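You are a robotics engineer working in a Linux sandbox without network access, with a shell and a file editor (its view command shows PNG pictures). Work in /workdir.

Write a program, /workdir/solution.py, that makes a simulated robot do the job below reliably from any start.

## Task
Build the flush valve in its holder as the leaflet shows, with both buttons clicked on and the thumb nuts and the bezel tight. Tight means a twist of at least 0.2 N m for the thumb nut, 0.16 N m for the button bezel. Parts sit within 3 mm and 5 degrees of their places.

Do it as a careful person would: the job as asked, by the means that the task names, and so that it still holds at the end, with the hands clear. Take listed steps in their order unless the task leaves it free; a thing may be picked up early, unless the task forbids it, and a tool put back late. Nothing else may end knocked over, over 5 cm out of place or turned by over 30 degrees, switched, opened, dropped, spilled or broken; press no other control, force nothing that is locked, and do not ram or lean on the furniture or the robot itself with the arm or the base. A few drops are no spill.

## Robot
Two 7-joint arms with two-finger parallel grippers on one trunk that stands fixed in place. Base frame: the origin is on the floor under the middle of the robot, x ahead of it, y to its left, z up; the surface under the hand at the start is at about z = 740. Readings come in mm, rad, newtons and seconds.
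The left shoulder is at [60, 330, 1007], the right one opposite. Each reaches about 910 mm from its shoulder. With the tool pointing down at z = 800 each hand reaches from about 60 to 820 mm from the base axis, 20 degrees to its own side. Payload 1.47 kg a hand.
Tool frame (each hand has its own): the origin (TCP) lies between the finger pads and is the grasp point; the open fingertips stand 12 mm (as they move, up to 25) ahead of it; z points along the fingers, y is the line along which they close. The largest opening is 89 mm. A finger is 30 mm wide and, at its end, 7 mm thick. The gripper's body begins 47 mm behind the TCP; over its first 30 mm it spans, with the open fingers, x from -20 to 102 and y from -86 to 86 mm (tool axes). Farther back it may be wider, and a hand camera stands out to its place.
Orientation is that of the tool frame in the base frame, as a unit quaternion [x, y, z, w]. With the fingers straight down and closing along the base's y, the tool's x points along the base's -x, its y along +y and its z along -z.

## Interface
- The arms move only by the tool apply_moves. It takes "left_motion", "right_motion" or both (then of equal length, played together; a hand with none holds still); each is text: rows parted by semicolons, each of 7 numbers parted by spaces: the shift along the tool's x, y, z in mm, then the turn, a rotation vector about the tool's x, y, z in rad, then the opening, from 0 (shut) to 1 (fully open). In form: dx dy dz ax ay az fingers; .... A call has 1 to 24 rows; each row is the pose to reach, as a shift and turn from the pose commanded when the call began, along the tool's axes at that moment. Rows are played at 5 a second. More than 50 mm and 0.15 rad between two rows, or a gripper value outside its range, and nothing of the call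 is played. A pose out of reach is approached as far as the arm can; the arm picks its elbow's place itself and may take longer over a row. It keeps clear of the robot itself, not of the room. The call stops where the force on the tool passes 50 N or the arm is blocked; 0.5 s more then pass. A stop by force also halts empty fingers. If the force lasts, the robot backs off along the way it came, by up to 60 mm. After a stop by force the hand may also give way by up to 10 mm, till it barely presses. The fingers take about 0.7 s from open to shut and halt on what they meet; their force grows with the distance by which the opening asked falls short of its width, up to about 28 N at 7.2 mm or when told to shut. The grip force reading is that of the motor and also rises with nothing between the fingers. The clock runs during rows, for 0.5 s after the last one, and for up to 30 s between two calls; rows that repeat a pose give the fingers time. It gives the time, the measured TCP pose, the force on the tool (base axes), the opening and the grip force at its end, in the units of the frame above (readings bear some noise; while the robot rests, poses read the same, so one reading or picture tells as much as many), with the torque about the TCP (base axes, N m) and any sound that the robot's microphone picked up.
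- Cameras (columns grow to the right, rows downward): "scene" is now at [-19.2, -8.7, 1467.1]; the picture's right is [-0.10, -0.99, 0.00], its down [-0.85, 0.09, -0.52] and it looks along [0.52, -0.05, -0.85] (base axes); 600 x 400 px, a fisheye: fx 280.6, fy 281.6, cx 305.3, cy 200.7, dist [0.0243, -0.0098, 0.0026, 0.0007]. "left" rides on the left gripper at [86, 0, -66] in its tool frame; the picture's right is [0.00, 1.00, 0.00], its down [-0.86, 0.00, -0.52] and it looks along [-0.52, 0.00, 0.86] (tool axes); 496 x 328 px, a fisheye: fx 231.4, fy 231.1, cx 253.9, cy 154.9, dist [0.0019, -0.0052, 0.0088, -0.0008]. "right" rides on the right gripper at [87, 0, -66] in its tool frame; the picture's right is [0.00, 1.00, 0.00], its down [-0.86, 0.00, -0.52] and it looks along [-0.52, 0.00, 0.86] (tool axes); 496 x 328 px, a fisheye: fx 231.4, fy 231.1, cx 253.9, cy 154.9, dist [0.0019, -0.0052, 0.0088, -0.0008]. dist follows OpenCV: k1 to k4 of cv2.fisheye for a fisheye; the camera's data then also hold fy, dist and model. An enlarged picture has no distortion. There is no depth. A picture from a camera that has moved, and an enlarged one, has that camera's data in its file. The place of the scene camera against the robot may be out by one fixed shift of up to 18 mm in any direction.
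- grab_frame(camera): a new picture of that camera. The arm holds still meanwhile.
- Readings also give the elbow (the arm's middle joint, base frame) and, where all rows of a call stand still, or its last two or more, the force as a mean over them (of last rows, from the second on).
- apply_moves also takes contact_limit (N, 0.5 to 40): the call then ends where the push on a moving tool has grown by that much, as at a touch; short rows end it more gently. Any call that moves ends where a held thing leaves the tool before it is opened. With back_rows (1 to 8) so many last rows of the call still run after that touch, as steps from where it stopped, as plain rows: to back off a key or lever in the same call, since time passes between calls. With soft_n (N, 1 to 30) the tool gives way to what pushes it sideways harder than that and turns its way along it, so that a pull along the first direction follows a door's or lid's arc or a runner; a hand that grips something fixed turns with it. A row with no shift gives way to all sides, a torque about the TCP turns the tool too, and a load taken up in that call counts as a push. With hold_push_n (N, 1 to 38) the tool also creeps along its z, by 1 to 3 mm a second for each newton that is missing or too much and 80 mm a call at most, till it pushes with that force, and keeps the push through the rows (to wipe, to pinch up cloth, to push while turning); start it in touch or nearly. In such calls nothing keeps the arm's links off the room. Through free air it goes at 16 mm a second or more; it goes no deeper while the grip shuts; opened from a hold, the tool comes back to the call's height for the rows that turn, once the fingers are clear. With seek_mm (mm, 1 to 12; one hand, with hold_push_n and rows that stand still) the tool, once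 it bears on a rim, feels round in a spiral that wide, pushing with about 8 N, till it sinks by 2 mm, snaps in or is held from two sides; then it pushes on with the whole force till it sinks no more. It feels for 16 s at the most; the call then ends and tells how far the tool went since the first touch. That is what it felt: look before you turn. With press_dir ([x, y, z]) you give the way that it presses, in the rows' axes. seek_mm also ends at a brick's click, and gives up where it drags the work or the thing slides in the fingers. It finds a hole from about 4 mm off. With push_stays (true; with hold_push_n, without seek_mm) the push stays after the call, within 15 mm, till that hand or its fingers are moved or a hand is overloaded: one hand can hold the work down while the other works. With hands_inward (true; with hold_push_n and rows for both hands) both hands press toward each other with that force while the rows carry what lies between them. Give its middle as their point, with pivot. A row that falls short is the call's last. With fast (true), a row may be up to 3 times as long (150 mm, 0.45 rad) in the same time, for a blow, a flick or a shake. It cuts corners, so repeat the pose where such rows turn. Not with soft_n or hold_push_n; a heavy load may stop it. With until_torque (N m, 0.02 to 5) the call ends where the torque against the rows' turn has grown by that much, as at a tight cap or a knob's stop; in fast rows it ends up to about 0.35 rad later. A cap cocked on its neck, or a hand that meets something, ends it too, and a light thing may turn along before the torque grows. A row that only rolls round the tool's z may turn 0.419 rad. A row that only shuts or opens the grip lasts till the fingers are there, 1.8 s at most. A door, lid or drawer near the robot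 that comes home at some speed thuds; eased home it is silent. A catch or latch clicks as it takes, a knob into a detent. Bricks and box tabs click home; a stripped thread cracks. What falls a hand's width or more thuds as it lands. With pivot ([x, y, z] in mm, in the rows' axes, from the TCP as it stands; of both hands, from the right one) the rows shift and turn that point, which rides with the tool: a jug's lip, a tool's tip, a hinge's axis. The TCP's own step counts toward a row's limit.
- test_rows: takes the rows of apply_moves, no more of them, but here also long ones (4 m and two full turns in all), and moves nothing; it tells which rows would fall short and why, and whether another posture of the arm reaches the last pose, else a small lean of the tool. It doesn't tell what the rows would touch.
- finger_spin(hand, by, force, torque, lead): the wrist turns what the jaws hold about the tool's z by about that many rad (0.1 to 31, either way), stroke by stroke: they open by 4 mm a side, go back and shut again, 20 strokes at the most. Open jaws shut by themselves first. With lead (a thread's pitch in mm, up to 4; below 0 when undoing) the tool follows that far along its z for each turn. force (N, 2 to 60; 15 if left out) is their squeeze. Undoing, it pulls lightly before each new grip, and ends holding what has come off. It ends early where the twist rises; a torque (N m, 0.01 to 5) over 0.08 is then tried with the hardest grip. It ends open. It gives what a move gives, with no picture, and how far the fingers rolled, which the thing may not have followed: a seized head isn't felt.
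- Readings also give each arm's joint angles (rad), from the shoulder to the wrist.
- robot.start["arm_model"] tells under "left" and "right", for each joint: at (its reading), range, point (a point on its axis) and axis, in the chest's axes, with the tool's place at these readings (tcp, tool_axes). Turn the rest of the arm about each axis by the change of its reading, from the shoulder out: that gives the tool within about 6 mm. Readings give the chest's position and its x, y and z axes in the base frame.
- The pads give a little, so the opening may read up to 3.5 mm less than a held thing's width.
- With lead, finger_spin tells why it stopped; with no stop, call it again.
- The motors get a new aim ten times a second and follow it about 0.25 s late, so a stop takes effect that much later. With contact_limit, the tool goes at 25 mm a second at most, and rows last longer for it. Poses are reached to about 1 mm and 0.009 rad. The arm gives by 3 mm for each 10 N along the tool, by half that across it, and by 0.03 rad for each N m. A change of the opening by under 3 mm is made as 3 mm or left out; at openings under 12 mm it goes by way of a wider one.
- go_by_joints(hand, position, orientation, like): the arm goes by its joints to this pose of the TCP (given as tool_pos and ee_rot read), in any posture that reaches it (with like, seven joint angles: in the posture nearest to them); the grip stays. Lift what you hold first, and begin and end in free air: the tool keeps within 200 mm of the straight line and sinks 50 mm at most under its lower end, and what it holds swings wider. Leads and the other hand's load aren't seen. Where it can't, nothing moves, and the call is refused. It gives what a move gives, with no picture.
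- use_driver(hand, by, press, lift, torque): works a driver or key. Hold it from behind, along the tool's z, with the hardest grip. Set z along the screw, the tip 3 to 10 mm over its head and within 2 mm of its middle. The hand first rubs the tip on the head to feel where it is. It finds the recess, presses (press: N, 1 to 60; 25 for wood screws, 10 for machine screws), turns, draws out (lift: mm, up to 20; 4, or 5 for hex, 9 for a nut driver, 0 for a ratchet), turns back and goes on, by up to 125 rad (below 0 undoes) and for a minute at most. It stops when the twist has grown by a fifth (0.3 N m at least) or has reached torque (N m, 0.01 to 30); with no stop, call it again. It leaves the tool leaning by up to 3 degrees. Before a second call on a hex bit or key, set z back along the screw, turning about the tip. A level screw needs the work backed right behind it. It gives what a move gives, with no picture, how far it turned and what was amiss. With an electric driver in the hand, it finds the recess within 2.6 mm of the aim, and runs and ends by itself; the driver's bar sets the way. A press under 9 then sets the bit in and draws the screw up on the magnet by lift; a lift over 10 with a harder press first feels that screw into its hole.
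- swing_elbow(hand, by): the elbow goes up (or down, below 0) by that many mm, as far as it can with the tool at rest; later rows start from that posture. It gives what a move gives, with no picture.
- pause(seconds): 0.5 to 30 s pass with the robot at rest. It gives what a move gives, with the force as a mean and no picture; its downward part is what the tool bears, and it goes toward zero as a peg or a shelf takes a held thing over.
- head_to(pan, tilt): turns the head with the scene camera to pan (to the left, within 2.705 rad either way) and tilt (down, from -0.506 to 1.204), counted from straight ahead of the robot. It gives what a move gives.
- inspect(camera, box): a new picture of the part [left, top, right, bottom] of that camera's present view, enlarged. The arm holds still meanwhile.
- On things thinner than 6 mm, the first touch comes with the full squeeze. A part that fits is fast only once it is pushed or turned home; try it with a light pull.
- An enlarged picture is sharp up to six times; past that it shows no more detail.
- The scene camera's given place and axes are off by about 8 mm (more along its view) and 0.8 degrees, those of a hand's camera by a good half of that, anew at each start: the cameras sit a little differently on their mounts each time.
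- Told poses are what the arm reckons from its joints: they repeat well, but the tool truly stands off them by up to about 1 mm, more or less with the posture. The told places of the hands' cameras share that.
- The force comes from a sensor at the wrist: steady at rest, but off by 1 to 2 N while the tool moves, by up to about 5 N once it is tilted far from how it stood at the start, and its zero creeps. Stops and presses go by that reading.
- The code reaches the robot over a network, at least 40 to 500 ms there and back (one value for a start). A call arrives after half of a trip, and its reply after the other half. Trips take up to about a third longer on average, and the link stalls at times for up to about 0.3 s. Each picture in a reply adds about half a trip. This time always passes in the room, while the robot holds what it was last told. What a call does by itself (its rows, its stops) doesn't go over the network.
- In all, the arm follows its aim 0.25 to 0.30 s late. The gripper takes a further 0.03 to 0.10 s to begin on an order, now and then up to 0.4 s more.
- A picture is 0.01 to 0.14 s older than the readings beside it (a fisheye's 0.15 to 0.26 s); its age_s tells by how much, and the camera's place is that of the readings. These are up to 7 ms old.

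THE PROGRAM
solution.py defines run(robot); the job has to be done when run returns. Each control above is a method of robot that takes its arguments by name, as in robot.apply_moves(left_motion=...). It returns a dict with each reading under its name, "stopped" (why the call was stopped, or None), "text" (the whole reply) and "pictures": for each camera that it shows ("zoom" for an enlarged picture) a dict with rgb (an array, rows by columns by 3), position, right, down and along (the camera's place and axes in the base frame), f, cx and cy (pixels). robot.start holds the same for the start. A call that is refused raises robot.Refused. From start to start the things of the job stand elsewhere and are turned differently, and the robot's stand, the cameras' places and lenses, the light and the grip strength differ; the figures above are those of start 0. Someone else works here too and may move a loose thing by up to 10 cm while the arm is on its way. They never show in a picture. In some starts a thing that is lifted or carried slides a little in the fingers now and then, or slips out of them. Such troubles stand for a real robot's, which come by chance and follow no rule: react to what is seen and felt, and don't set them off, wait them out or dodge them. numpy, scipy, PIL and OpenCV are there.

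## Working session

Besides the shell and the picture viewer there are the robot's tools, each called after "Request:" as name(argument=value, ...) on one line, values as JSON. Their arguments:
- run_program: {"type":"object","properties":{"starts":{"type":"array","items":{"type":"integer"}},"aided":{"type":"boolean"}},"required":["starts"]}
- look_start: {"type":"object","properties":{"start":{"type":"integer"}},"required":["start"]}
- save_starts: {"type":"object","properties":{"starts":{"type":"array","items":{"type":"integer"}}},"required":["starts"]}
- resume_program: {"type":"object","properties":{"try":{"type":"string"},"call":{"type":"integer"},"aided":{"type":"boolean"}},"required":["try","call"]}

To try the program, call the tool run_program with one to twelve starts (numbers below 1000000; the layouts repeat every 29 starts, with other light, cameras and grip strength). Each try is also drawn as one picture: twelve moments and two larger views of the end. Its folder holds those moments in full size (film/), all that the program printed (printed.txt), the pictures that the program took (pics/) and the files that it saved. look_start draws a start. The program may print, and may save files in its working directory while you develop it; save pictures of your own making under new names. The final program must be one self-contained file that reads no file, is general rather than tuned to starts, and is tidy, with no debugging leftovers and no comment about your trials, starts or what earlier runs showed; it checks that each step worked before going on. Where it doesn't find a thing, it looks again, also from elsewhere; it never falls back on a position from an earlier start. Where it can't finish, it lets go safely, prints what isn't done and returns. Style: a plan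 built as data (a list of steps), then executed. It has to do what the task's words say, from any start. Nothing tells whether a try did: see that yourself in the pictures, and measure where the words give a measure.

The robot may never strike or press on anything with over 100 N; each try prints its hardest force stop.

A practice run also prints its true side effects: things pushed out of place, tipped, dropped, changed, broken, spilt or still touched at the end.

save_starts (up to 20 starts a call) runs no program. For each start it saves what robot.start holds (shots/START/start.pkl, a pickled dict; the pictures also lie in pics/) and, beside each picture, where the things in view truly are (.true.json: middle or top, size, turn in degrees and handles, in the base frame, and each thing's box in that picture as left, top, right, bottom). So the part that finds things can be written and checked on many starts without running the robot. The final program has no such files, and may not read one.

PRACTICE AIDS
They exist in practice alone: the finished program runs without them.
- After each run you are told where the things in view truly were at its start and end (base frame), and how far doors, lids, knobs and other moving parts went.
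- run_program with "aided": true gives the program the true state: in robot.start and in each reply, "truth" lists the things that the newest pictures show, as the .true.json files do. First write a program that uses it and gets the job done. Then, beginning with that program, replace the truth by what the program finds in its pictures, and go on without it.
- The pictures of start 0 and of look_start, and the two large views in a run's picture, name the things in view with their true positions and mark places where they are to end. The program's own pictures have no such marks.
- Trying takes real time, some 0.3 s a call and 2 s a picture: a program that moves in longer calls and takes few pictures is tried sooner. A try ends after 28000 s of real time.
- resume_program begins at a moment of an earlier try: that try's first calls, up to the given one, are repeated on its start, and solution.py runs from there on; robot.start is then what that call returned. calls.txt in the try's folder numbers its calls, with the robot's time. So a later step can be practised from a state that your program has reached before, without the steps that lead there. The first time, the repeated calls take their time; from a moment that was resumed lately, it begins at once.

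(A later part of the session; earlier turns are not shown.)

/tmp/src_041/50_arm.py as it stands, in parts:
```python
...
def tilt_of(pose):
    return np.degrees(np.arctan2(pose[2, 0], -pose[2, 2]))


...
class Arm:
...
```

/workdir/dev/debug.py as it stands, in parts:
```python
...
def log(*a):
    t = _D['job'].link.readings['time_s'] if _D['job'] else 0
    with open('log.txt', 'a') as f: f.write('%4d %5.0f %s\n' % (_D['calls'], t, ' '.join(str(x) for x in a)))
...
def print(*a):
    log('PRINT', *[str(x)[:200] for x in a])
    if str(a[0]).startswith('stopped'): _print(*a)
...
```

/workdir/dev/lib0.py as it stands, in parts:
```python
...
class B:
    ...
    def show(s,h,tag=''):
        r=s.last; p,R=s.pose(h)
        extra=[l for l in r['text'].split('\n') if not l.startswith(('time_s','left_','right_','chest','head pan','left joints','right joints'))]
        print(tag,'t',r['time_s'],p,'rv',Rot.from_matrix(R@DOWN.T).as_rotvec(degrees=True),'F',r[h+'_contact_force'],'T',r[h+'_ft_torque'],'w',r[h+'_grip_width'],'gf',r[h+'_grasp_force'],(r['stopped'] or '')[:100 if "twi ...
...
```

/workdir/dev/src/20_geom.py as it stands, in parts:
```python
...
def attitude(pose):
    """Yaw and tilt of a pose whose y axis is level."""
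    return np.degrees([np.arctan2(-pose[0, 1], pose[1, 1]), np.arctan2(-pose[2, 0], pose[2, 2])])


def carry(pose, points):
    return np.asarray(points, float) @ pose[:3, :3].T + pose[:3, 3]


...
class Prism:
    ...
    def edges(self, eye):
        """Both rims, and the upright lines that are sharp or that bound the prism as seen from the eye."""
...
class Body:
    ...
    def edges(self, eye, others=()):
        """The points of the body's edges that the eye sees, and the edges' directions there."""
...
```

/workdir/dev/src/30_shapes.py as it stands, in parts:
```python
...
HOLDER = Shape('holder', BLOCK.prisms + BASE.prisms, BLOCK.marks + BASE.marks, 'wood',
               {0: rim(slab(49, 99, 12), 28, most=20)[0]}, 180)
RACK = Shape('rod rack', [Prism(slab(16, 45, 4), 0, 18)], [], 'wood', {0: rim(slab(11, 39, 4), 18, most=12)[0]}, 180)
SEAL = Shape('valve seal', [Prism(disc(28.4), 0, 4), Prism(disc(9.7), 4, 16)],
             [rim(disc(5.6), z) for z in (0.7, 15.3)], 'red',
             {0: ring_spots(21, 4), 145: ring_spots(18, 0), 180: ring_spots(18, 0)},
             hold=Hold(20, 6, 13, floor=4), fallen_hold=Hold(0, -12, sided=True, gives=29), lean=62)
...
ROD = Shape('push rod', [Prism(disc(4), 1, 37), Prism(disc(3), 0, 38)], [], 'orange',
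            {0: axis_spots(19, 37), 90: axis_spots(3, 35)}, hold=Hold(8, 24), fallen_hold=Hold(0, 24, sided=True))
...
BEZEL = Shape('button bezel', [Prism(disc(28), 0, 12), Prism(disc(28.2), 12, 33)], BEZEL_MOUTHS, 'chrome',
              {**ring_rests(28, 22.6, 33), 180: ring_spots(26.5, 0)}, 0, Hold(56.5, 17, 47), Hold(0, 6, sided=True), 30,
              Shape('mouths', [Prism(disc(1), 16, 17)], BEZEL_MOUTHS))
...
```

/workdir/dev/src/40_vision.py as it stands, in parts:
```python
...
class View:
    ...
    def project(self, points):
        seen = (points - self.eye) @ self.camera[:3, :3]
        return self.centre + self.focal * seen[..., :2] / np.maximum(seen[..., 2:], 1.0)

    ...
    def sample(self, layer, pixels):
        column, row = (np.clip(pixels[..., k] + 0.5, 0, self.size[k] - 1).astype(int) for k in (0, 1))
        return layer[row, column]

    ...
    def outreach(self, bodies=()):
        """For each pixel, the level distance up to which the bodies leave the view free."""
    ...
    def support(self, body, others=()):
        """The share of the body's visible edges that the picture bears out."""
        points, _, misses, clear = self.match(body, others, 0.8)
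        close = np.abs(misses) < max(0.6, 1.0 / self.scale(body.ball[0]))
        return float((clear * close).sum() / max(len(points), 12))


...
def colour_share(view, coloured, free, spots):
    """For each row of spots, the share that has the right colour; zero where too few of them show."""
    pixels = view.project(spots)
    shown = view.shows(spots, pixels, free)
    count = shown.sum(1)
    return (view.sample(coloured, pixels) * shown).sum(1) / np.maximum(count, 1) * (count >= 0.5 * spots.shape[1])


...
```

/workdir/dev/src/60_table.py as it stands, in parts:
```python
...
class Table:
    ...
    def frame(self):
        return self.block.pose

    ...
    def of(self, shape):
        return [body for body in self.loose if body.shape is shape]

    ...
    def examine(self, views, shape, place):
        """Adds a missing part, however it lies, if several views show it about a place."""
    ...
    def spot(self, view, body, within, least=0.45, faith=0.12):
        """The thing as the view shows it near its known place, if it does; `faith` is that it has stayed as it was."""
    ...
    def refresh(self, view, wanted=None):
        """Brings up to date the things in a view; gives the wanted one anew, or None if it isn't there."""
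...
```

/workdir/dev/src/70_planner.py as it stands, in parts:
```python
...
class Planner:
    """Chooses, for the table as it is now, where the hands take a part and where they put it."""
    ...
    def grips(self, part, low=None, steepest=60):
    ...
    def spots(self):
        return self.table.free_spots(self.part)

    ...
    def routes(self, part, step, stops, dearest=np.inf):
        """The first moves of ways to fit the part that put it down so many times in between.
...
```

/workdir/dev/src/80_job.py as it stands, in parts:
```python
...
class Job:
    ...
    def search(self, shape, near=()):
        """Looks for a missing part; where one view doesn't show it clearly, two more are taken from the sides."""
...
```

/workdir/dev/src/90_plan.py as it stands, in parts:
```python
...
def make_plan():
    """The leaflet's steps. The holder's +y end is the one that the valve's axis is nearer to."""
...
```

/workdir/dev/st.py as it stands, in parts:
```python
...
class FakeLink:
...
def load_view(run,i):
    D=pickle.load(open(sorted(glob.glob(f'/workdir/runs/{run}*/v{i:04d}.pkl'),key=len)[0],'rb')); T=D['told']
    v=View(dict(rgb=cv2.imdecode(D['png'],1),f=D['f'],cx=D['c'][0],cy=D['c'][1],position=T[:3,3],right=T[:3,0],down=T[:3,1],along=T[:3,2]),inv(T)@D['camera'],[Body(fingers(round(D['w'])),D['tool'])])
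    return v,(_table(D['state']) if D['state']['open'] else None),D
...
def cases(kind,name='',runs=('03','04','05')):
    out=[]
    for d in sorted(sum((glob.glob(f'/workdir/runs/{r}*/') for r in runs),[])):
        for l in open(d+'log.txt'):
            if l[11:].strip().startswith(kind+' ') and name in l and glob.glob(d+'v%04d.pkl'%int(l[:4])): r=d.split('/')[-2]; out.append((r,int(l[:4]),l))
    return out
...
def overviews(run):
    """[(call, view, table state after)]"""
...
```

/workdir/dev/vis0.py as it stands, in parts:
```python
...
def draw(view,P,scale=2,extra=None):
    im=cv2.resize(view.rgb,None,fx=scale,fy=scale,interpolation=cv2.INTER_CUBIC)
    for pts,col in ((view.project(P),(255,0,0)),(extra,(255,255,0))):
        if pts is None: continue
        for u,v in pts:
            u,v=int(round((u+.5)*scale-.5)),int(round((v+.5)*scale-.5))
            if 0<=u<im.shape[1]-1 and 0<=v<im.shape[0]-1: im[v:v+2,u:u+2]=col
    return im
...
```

```bash
cd /workdir; cat > /tmp/a.py <<'E'
exec(open('/workdir/dev/st.py').read())
fs=['043_start9/d0944_held.jpg','043_start9/d0948_held.jpg']+[sorted(glob.glob('runs/043_start18/d02[89]*spot.jpg'))[-1][5:],sorted(glob.glob('runs/043_start12/d041*spot.jpg'))[-1][5:],'043_start11/d0096_examine.jpg','043_start18/d0492_examine.jpg','043_start9/d1038_examine.jpg',sorted(glob.glob('runs/043_start4/d109*refresh.jpg'))[0][5:]]
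show([cv2.imread('runs/'+f)[...,::-1] for f in fs],cols=4,size=420); print(fs)
E
python /tmp/a.py; grep -E "^ *(29[0-1]) " runs/043_start18/moves.txt | cut -c1-130;grep -E "^ *(41[7-8]) " runs/043_start12/moves.txt | cut -c1-130; grep -h " held " runs/04[01]*/log.txt runs/039*/log.txt | python -c "
import sys,re,numpy as np
for l in sys.stdin:
    d=np.array(re.search(r' d \[(.*?)\]',l).group(1).split(),float)
    if abs(d[:3]).max()>3.5 or abs(d[3:]).max()>6: print(l.split()[3:5],re.search(r' r(\d\.\d\d)',l).group(1),d)"
```

```text
['043_start9/d0944_held.jpg', '043_start9/d0948_held.jpg', '043_start18/d0289_spot.jpg', '043_start12/d0416_spot.jpg', '043_start11/d0096_examine.jpg', '043_start18/d0492_examine.jpg', '043_start9/d1038_examine.jpg', '043_start4/d1096_refresh.jpg']
 290 l n1 aim [455.1   0.  769.7] h-83 t-20.0 got [455.5  -0.3 769.9] h-83 t-19.9 F[-0.3, -0.2, -0.4] w52.0/52.0 [ 0.9  0.6 -0.2  
 291 l n1 aim [455.2  -0.1 769.8] h-83 t-20.0 got [455.7  -1.7 771.5] h-83 t-19.6 F[-0.5, -0.6, 4.0] w30.4/30.0 [ 0.9  0.6 -0.2  1
 417 r n1 aim [583.7 -53.5 915.3] h90 t55.0 got [583.7 -53.1 915.7] h90 t54.9 F[0.3, 0.5, 0.7] w22.4/22.0 [ 0.   0.4  0.2  1.9  1.
 418 r n1 aim [583.7 -53.3 915.5] h90 t55.0 got [584.3 -53.4 918.6] h90 t55.2 F[0.4, 1.1, 1.7] w0.0/0.0 [ 0.   0.4  0.2  1.9  1.1 Traceback (most recent call last):
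  File "<string>", line 4, in <module>
    d=np.array(re.search(r' d \[(.*?)\]',l).group(1).split(),float)
               ^^^^^^^^^^^^^^^^^^^^^^^^^^^^^^^^^^
AttributeError: 'NoneType' object has no attribute 'group'
```

View /tmp/t.png

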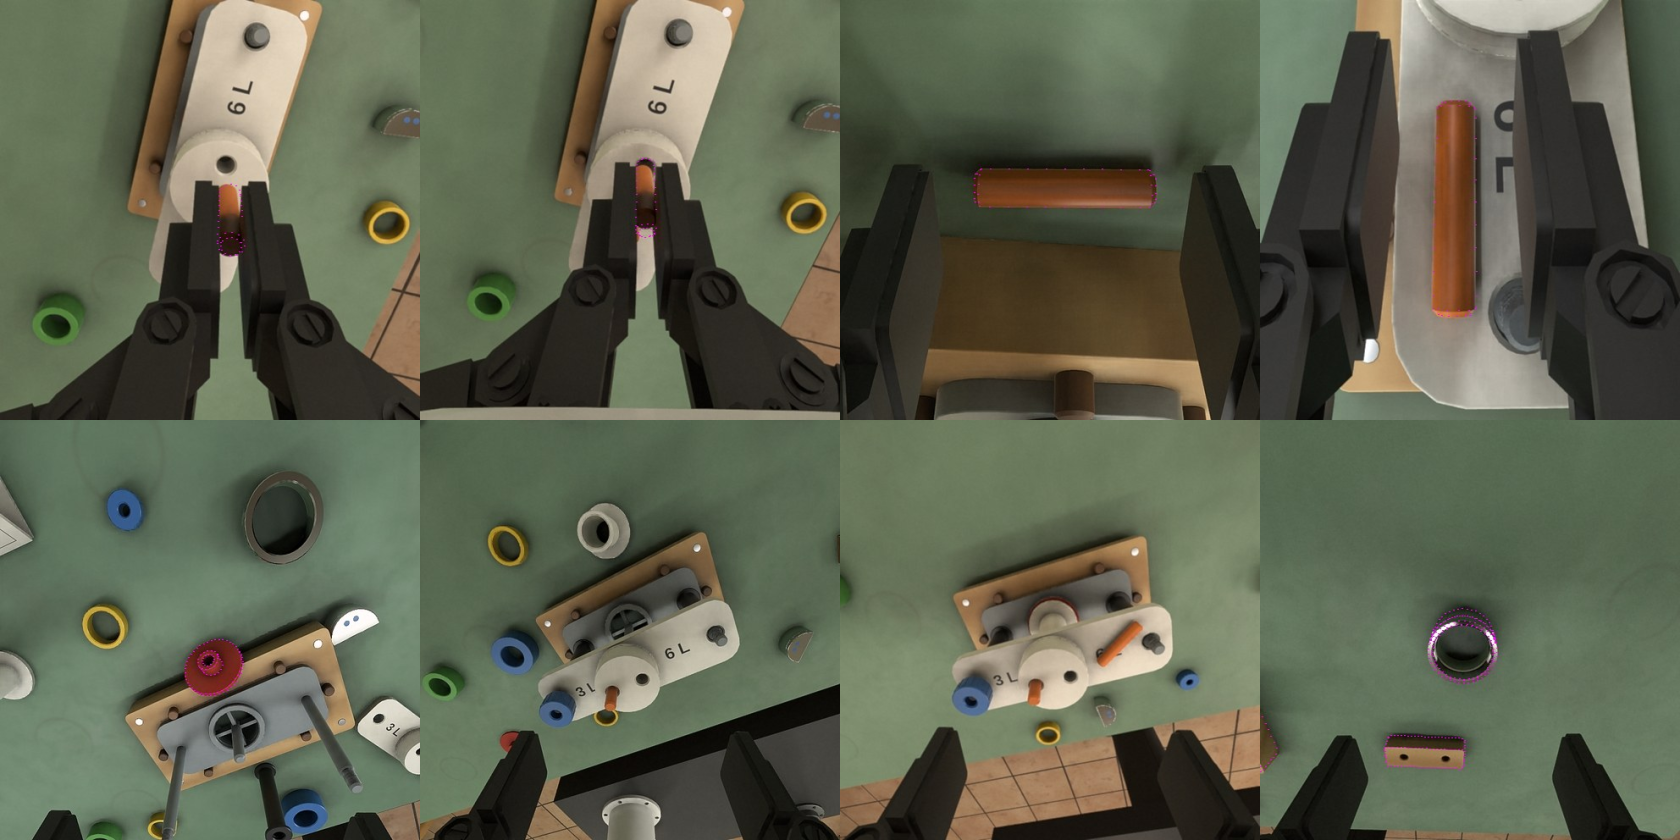

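```bash
cd /workdir; grep -E "^ *(9[23][0-9]) l" runs/043_start4/moves.txt | sed 's/got.*w[0-9]/w/' | cut -c1-150;  grep -E "^ *(9[23][0-9]) .*choose" runs/043_start4/log.txt | cut -c1-150; cat > /tmp/a.py <<'E'
exec(open('/workdir/dev/st.py').read())
plan=make_plan()
for run,n,shape,k in (('043_start11',100,SEAL,2),('043_start4',1096,BEZEL,21)):
    n=max(int(f[-8:-4]) for f in glob.glob(f'runs/{run}/v*.pkl') if int(f[-8:-4])<=n)
    v,t,D=load_view(run,n); L=FakeLink(); arms=[Arm(L,'left'),Arm(L,'right')]
    part=t.of(shape)[0]; print(part.middle,attitude(part.pose),t.frame[:3,3])
    for th in (0,1):
        P=Planner(arms,t,part,th); g=list(P.grips(part)); print(len(g),Counter((x.arm.side[0],round(tilt_of(x.tool))) for x in g),[s[:2] for s in P.spots])
        print([len(list(islice(P.routes(part,plan[k],s),5))) for s in (0,1,2)])
E
timeout 500 python /tmp/a.py
```

```text
 927 l n12 aim [411.8 118.3 890. ] h-31 t0.0 w8.8/88.7 [ 1.  -0.1 -0.4  2.4 -0.1  0.8  0. ]
 933 l n18 aim [421.2 136.7 827.6] h239 t60.0 w4.9/55.1 [ 2.1 -0.9 -2.   2.2  0.1  1.  -2. ]
 934 l n1 aim [421.2 136.7 792.6] h239 t60.0 w4.9/55.1 [ 2.1 -1.  -2.1  2.2  0.1  1.  -2.1]
 937 l n1 aim [423.2 136.8 792.6] h238 t60.0 w4.9/55.1 [ 2.2 -1.  -2.1  2.2  0.1  1.  -2.1]
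 938 l n7 aim [423.2 136.8 768. ] h238 t60.0 w4.9/55.1 {'contact_limit': 6.0}[ 2.2 -1.1 -2.1  2.2  0.   0.9 -2.1]
 925  1366   choose left [421.5 135.1 768. ] h240 t60.0 w41/55 -> [ 411.1 -100.5  772.4] h270 t-30.0 cost 11.3 STOP 3.1s
 932  1372   choose left [421.2 136.7 768. ] h239 t60.0 w41/55 -> [ 411.1 -100.5  772.4] h-90 t-30.0 cost 11.3 STOP 0.9s
[662.83  46.2  766.05] [-0.09 52.72] [595.31  44.65 740.  ]
0 Counter() [array([610.31, 242.86]), array([410.31, 142.86]), array([610.31, 317.86]), array([410.31, -57.14]), array([ 660.31, -332.14]), array([660.31, 367.86])]
[0, 0, 0]
0 Counter() [array([610.31, 242.86]), array([410.31, 142.86]), array([610.31, 317.86]), array([410.31, -57.14]), array([ 660.31, -332.14]), array([660.31, 367.86])]
[0, 0, 0]
[ 708.7  -275.99  756.5 ] [   0. -180.] [596.08  46.32 740.  ]
79 Counter({('r', 0): 19, ('r', 15): 19, ('r', 30): 13, ('r', -20): 13, ('r', 45): 12, ('r', 60): 3}) [array([411.08, -81.47]), array([411.08, 118.53]), array([ 486.08, -131.47]), array([ 436.08, -181.47]), array([ 661.08, -156.47]), array([411.08, 193.53])]
[0, 0, 0]
1065 Counter({('r', -10): 75, ('r', -5): 75, ('r', 0): 75, ('r', 5): 75, ('r', 10): 75, ('r', 15): 75, ('r', 20): 72, ('r', -15): 66, ('r', 25): 51, ('r', 30): 51, ('r', 35): 51, ('r', -20): 51, ('r', 40): 49, ('r', 45): 49, ('r', 50): 49, ('r', 55): 49, ('r', 60): 40, ('r', -25): 20, ('r', -30): 17}) [array([411.08, -81.47]), array([411.08, 118.53]), array([ 486.08, -131.47]), array([ 436.08, -181.47]), array([ 661.08, -156.47]), array([411.08, 193.53])]
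[0, 0, 0]
```

```bash
cd /workdir; cat >> dev/st.py <<'E'
def exam_case(run,n):
    ns=[k for k in sorted(int(f[-8:-4]) for f in glob.glob(f'/workdir/runs/{run}/v*.pkl')) if k<=n][-3:]
    L=[load_view(run,k) for k in ns]; return [l[0] for l in L],L[-1][1],L[-1][2]
E
cat > /tmp/a.py <<'E'
exec(open('/workdir/dev/st.py').read())
old=find_perched; ims=[]
def find_perched(views,masks,shape,near,others):
    t0=time.time(); b=old(views,masks,shape,near,others)
    print('  ',near,b.middle,attitude(b.pose),'r%.2f'%b.rating,np.array([v.support(b,others) for v in views]),np.array([colour_share(v,m,v.outreach(),b.spots[None])[0] for v,m in zip(views,masks)]),[len(b.edges(v.eye,others)[0]) for v in views],'%.1fs'%(time.time()-t0))
    if b.rating>.3:
      for v in views:
        im=draw(v,[b],3,others); u,w=np.int32(v.project(b.middle)*3); im=np.pad(im,((200,200),(200,200),(0,0))); ims.append(im[w+50:w+350,u+50:u+350])
    return b
for run,n,p in (('043_start9',1038,(695,144,820)),('043_start12',350,(720,-60,755)),('043_start12',433,(583,-52,888)),('043_start18',505,(335,145,740))):
    vs,t,D=exam_case(run,n); print(run,n); t.examine(vs,ROD,np.array(p,float))
show(ims,cols=6,size=260)
E
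timeout 500 python /tmp/a.py
```

```text
043_start9 1038
   [707. 114. 913.] [700.57 100.77 888.28] [126.94  89.97] r0.36 [0.5  0.59 0.77] [0.25 0.6  0.  ] [52, 41, 53] 1.2s
   [695. 108. 889.] [703.03 116.32 907.47] [-0.88 36.27] r0.41 [0.56 0.65 0.39] [0.5 0.7 0. ] [51, 44, 50] 1.1s
   [719. 120. 937.] [707.34 118.05 917.88] [-32.04  41.29] r0.29 [0.59 0.51 0.29] [0.75 0.   0.  ] [47, 41, 49] 1.2s
   [683. 102. 865.] [701.01 100.56 889.19] [125.47  89.73] r0.41 [0.58 0.7  0.72] [0.3 0.6 0. ] [52, 43, 53] 1.1s
043_start12 350
   [636. -54. 769.] [638.82 -58.58 758.24] [115.46  19.24] r0.50 [0.71 0.5  0.49] [0.5 1.  0.5] [21, 23, 21] 1.1s
   [624. -54. 745.] [629.54 -46.34 763.6 ] [-34.26  35.64] r0.42 [0.62 0.41 0.33] [0.88 0.38 0.62] [32, 30, 30] 1.0s
   [636.  42. 775.] [636.24  46.07 763.94] [-65.92  20.38] r0.49 [0.47 0.46 0.54] [1.   0.75 0.62] [31, 33, 33] 1.0s
   [642. -54. 799.] [635.32 -51.73 781.87] [65.85 26.44] r0.33 [0.3  0.4  0.53] [0.   0.62 0.62] [41, 40, 38] 1.1s
043_start12 433
   [589. -58. 895.] [589.01 -52.15 888.38] [-92.54  89.69] r0.49 [0.94 0.8  0.93] [0.12 0.5  0.  ] [49, 51, 43] 1.2s
   [583. -70. 871.] [589.04 -51.8  888.58] [-92.24  87.16] r0.49 [0.9  0.84 0.88] [0.12 0.5  0.  ] [50, 49, 43] 1.1s
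   [577. -82. 847.] [585.8  -70.27 864.6 ] [-0. -0.] r0.00 [0. 0. 0.] [0.5 1.  0. ] [0, 0, 0] 1.0s
   [595. -46. 919.] [598.87 -44.39 913.41] [-71.35  33.87] r0.33 [0.6  0.48 0.9 ] [0.5 0.  0. ] [51, 51, 48] 1.1s
043_start18 505
   [407. 103. 757.] [402.31 105.86 775.99] [-51.97  77.11] r0.29 [0.91 0.83 0.75] [0. 0. 0.] [53, 52, 53] 1.1s
   [401. 109. 787.] [402.65 106.19 776.25] [-51.78  76.05] r0.29 [0.88 0.79 0.79] [0. 0. 0.] [52, 53, 53] 1.1s
   [407. 145. 895.] [413.55 140.71 900.78] [126.26  24.92] r0.25 [0.51 0.58 0.3 ] [0.12 0.38 0.  ] [49, 50, 52] 1.2s
   [407. 115. 817.] [407.27 119.58 824.98] [109.48  56.38] r0.21 [0.26 0.55 0.39] [0.   0.38 0.  ] [51, 51, 53] 1.2s
```

View /tmp/t.png

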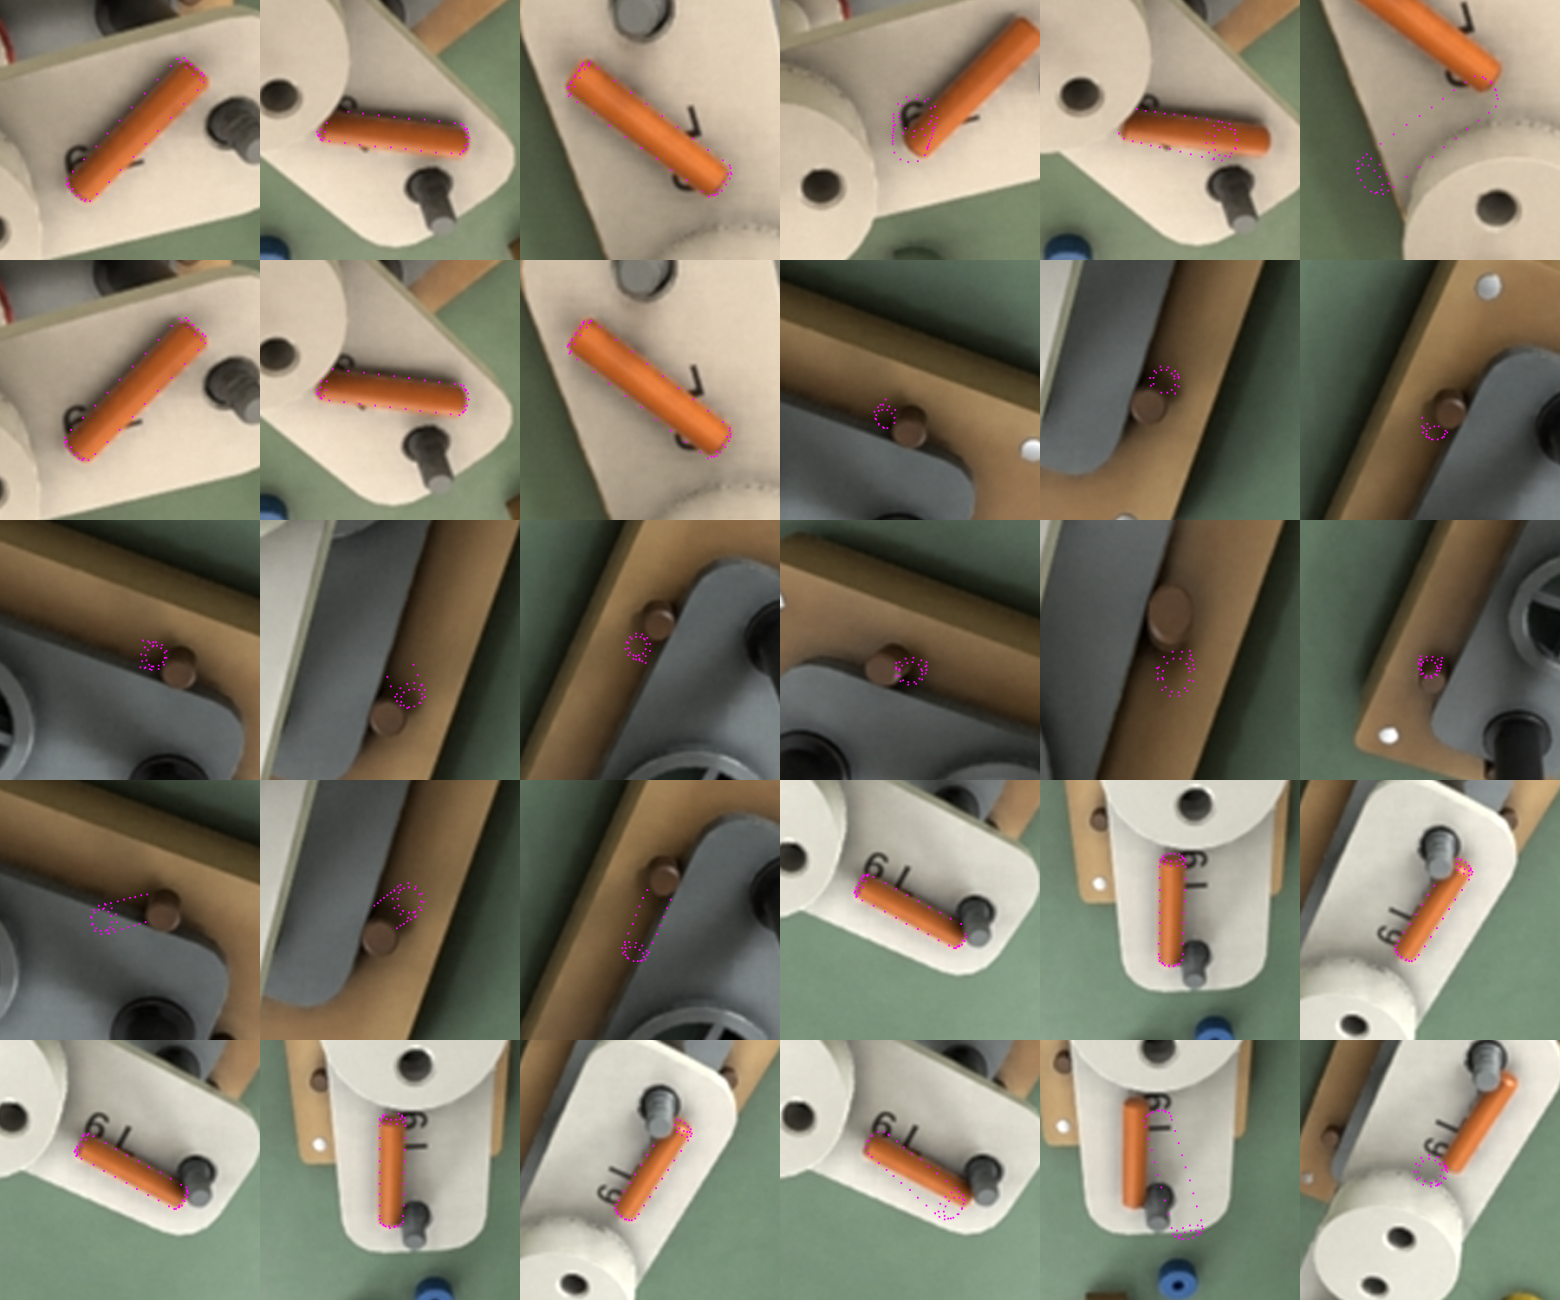

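```bash
cd /workdir; cat > /tmp/a.py <<'E'
exec(open('/workdir/dev/st.py').read())
for d in sorted(glob.glob('runs/04[01]_*')):
    r=d[5:]; c,v,t=overviews(r)[0]
    f=lambda v,P:np.percentile(v.sample(v.tints,v.project(P))[:,0],[20,80])
    W=carry(t.frame,HOLDER.rests[0]); out=[f(v,W),f(v,t.of(RACK)[0].spots),f(v,np.vstack([b.spots for b in t.of(ROD)]))]
    C=cases('refresh','push rod',(r+'/',)) or [(r,int(l[:4]),l) for l in open(d+'/log.txt') if 'refresh push rod' in l]
    if C: v,t,D=load_view(r+'/',C[0][1]) if 0 else load_view(r,C[0][1]); out+=[f(v,t.of(RACK)[0].spots),f(v,np.vstack([b.spots for b in t.of(ROD)]))]
    print(r[4:],*out)
E
timeout 500 python /tmp/a.py
```

```text
Traceback (most recent call last):
  File "/tmp/a.py", line 6, in <module>
    C=cases('refresh','push rod',(r+'/',)) or [(r,int(l[:4]),l) for l in open(d+'/log.txt') if 'refresh push rod' in l]
      ~~~~~^^^^^^^^^^^^^^^^^^^^^^^^^^^^^^^
  File "<string>", line 18, in cases
FileNotFoundError: [Errno 2] No such file or directory: '/workdir/runs/040_start0/film/log.txt'
```

```bash
cd /workdir; sed -i "s|C=cases('refresh','push rod',(r+'/',)) or |C=|" /tmp/a.py; timeout 500 python /tmp/a.py
```

```text
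start0 [0.4  0.43] [0.43 0.5 ] [0.76 0.85] [0.38 0.43] [0.77 0.8 ]
start10 [0.33 0.43] [0.41 0.49] [0.72 0.82] [0.38 0.44] [0.7  0.79]
start12 [0.38 0.45] [0.27 0.49] [0.79 0.85] [0.39 0.45] [0.73 0.78]
start13 [0.38 0.42] [0.42 0.49] [0.75 0.84] [0.37 0.42] [0.71 0.78]
start14 [0.38 0.44] [0.43 0.5 ] [0.79 0.85] [0.39 0.45] [0.75 0.79]
start15 [0.37 0.42] [0.41 0.48] [0.74 0.82]
start16 [0.39 0.44] [0.44 0.51] [0.79 0.82] [0.4  0.46] [0.68 0.75]
start2 [0.38 0.44] [0.42 0.5 ] [0.79 0.85] [0.38 0.44] [0.71 0.8 ]
start6 [0.37 0.42] [0.42 0.49] [0.75 0.84] [0.36 0.42] [0.7  0.81]
start7 [0.37 0.42] [0.41 0.49] [0.77 0.85] [0.38 0.43] [0.75 0.79]
start1 [0.39 0.43] [0.42 0.5 ] [0.8  0.84]
start11 [0.32 0.42] [0.42 0.49] [0.77 0.84]
start17 [0.3  0.42] [0.4  0.49] [0.58 0.83]
start18 [0.41 0.45] [0.44 0.51] [0.8  0.86]
start19 [0.38 0.44] [0.43 0.49] [0.77 0.87]
start3 [0.39 0.43] [0.42 0.5 ] [0.77 0.83]
start4 [0.39 0.44] [0.44 0.51] [0.77 0.85] [0.38 0.44] [0.79 0.81]
start5 [0.4  0.44] [0.44 0.51] [0.8  0.84]
start8 [0.39 0.44] [0.43 0.51] [0.76 0.84]
start9 [0.39 0.43] [0.43 0.5 ] [0.78 0.84]
```

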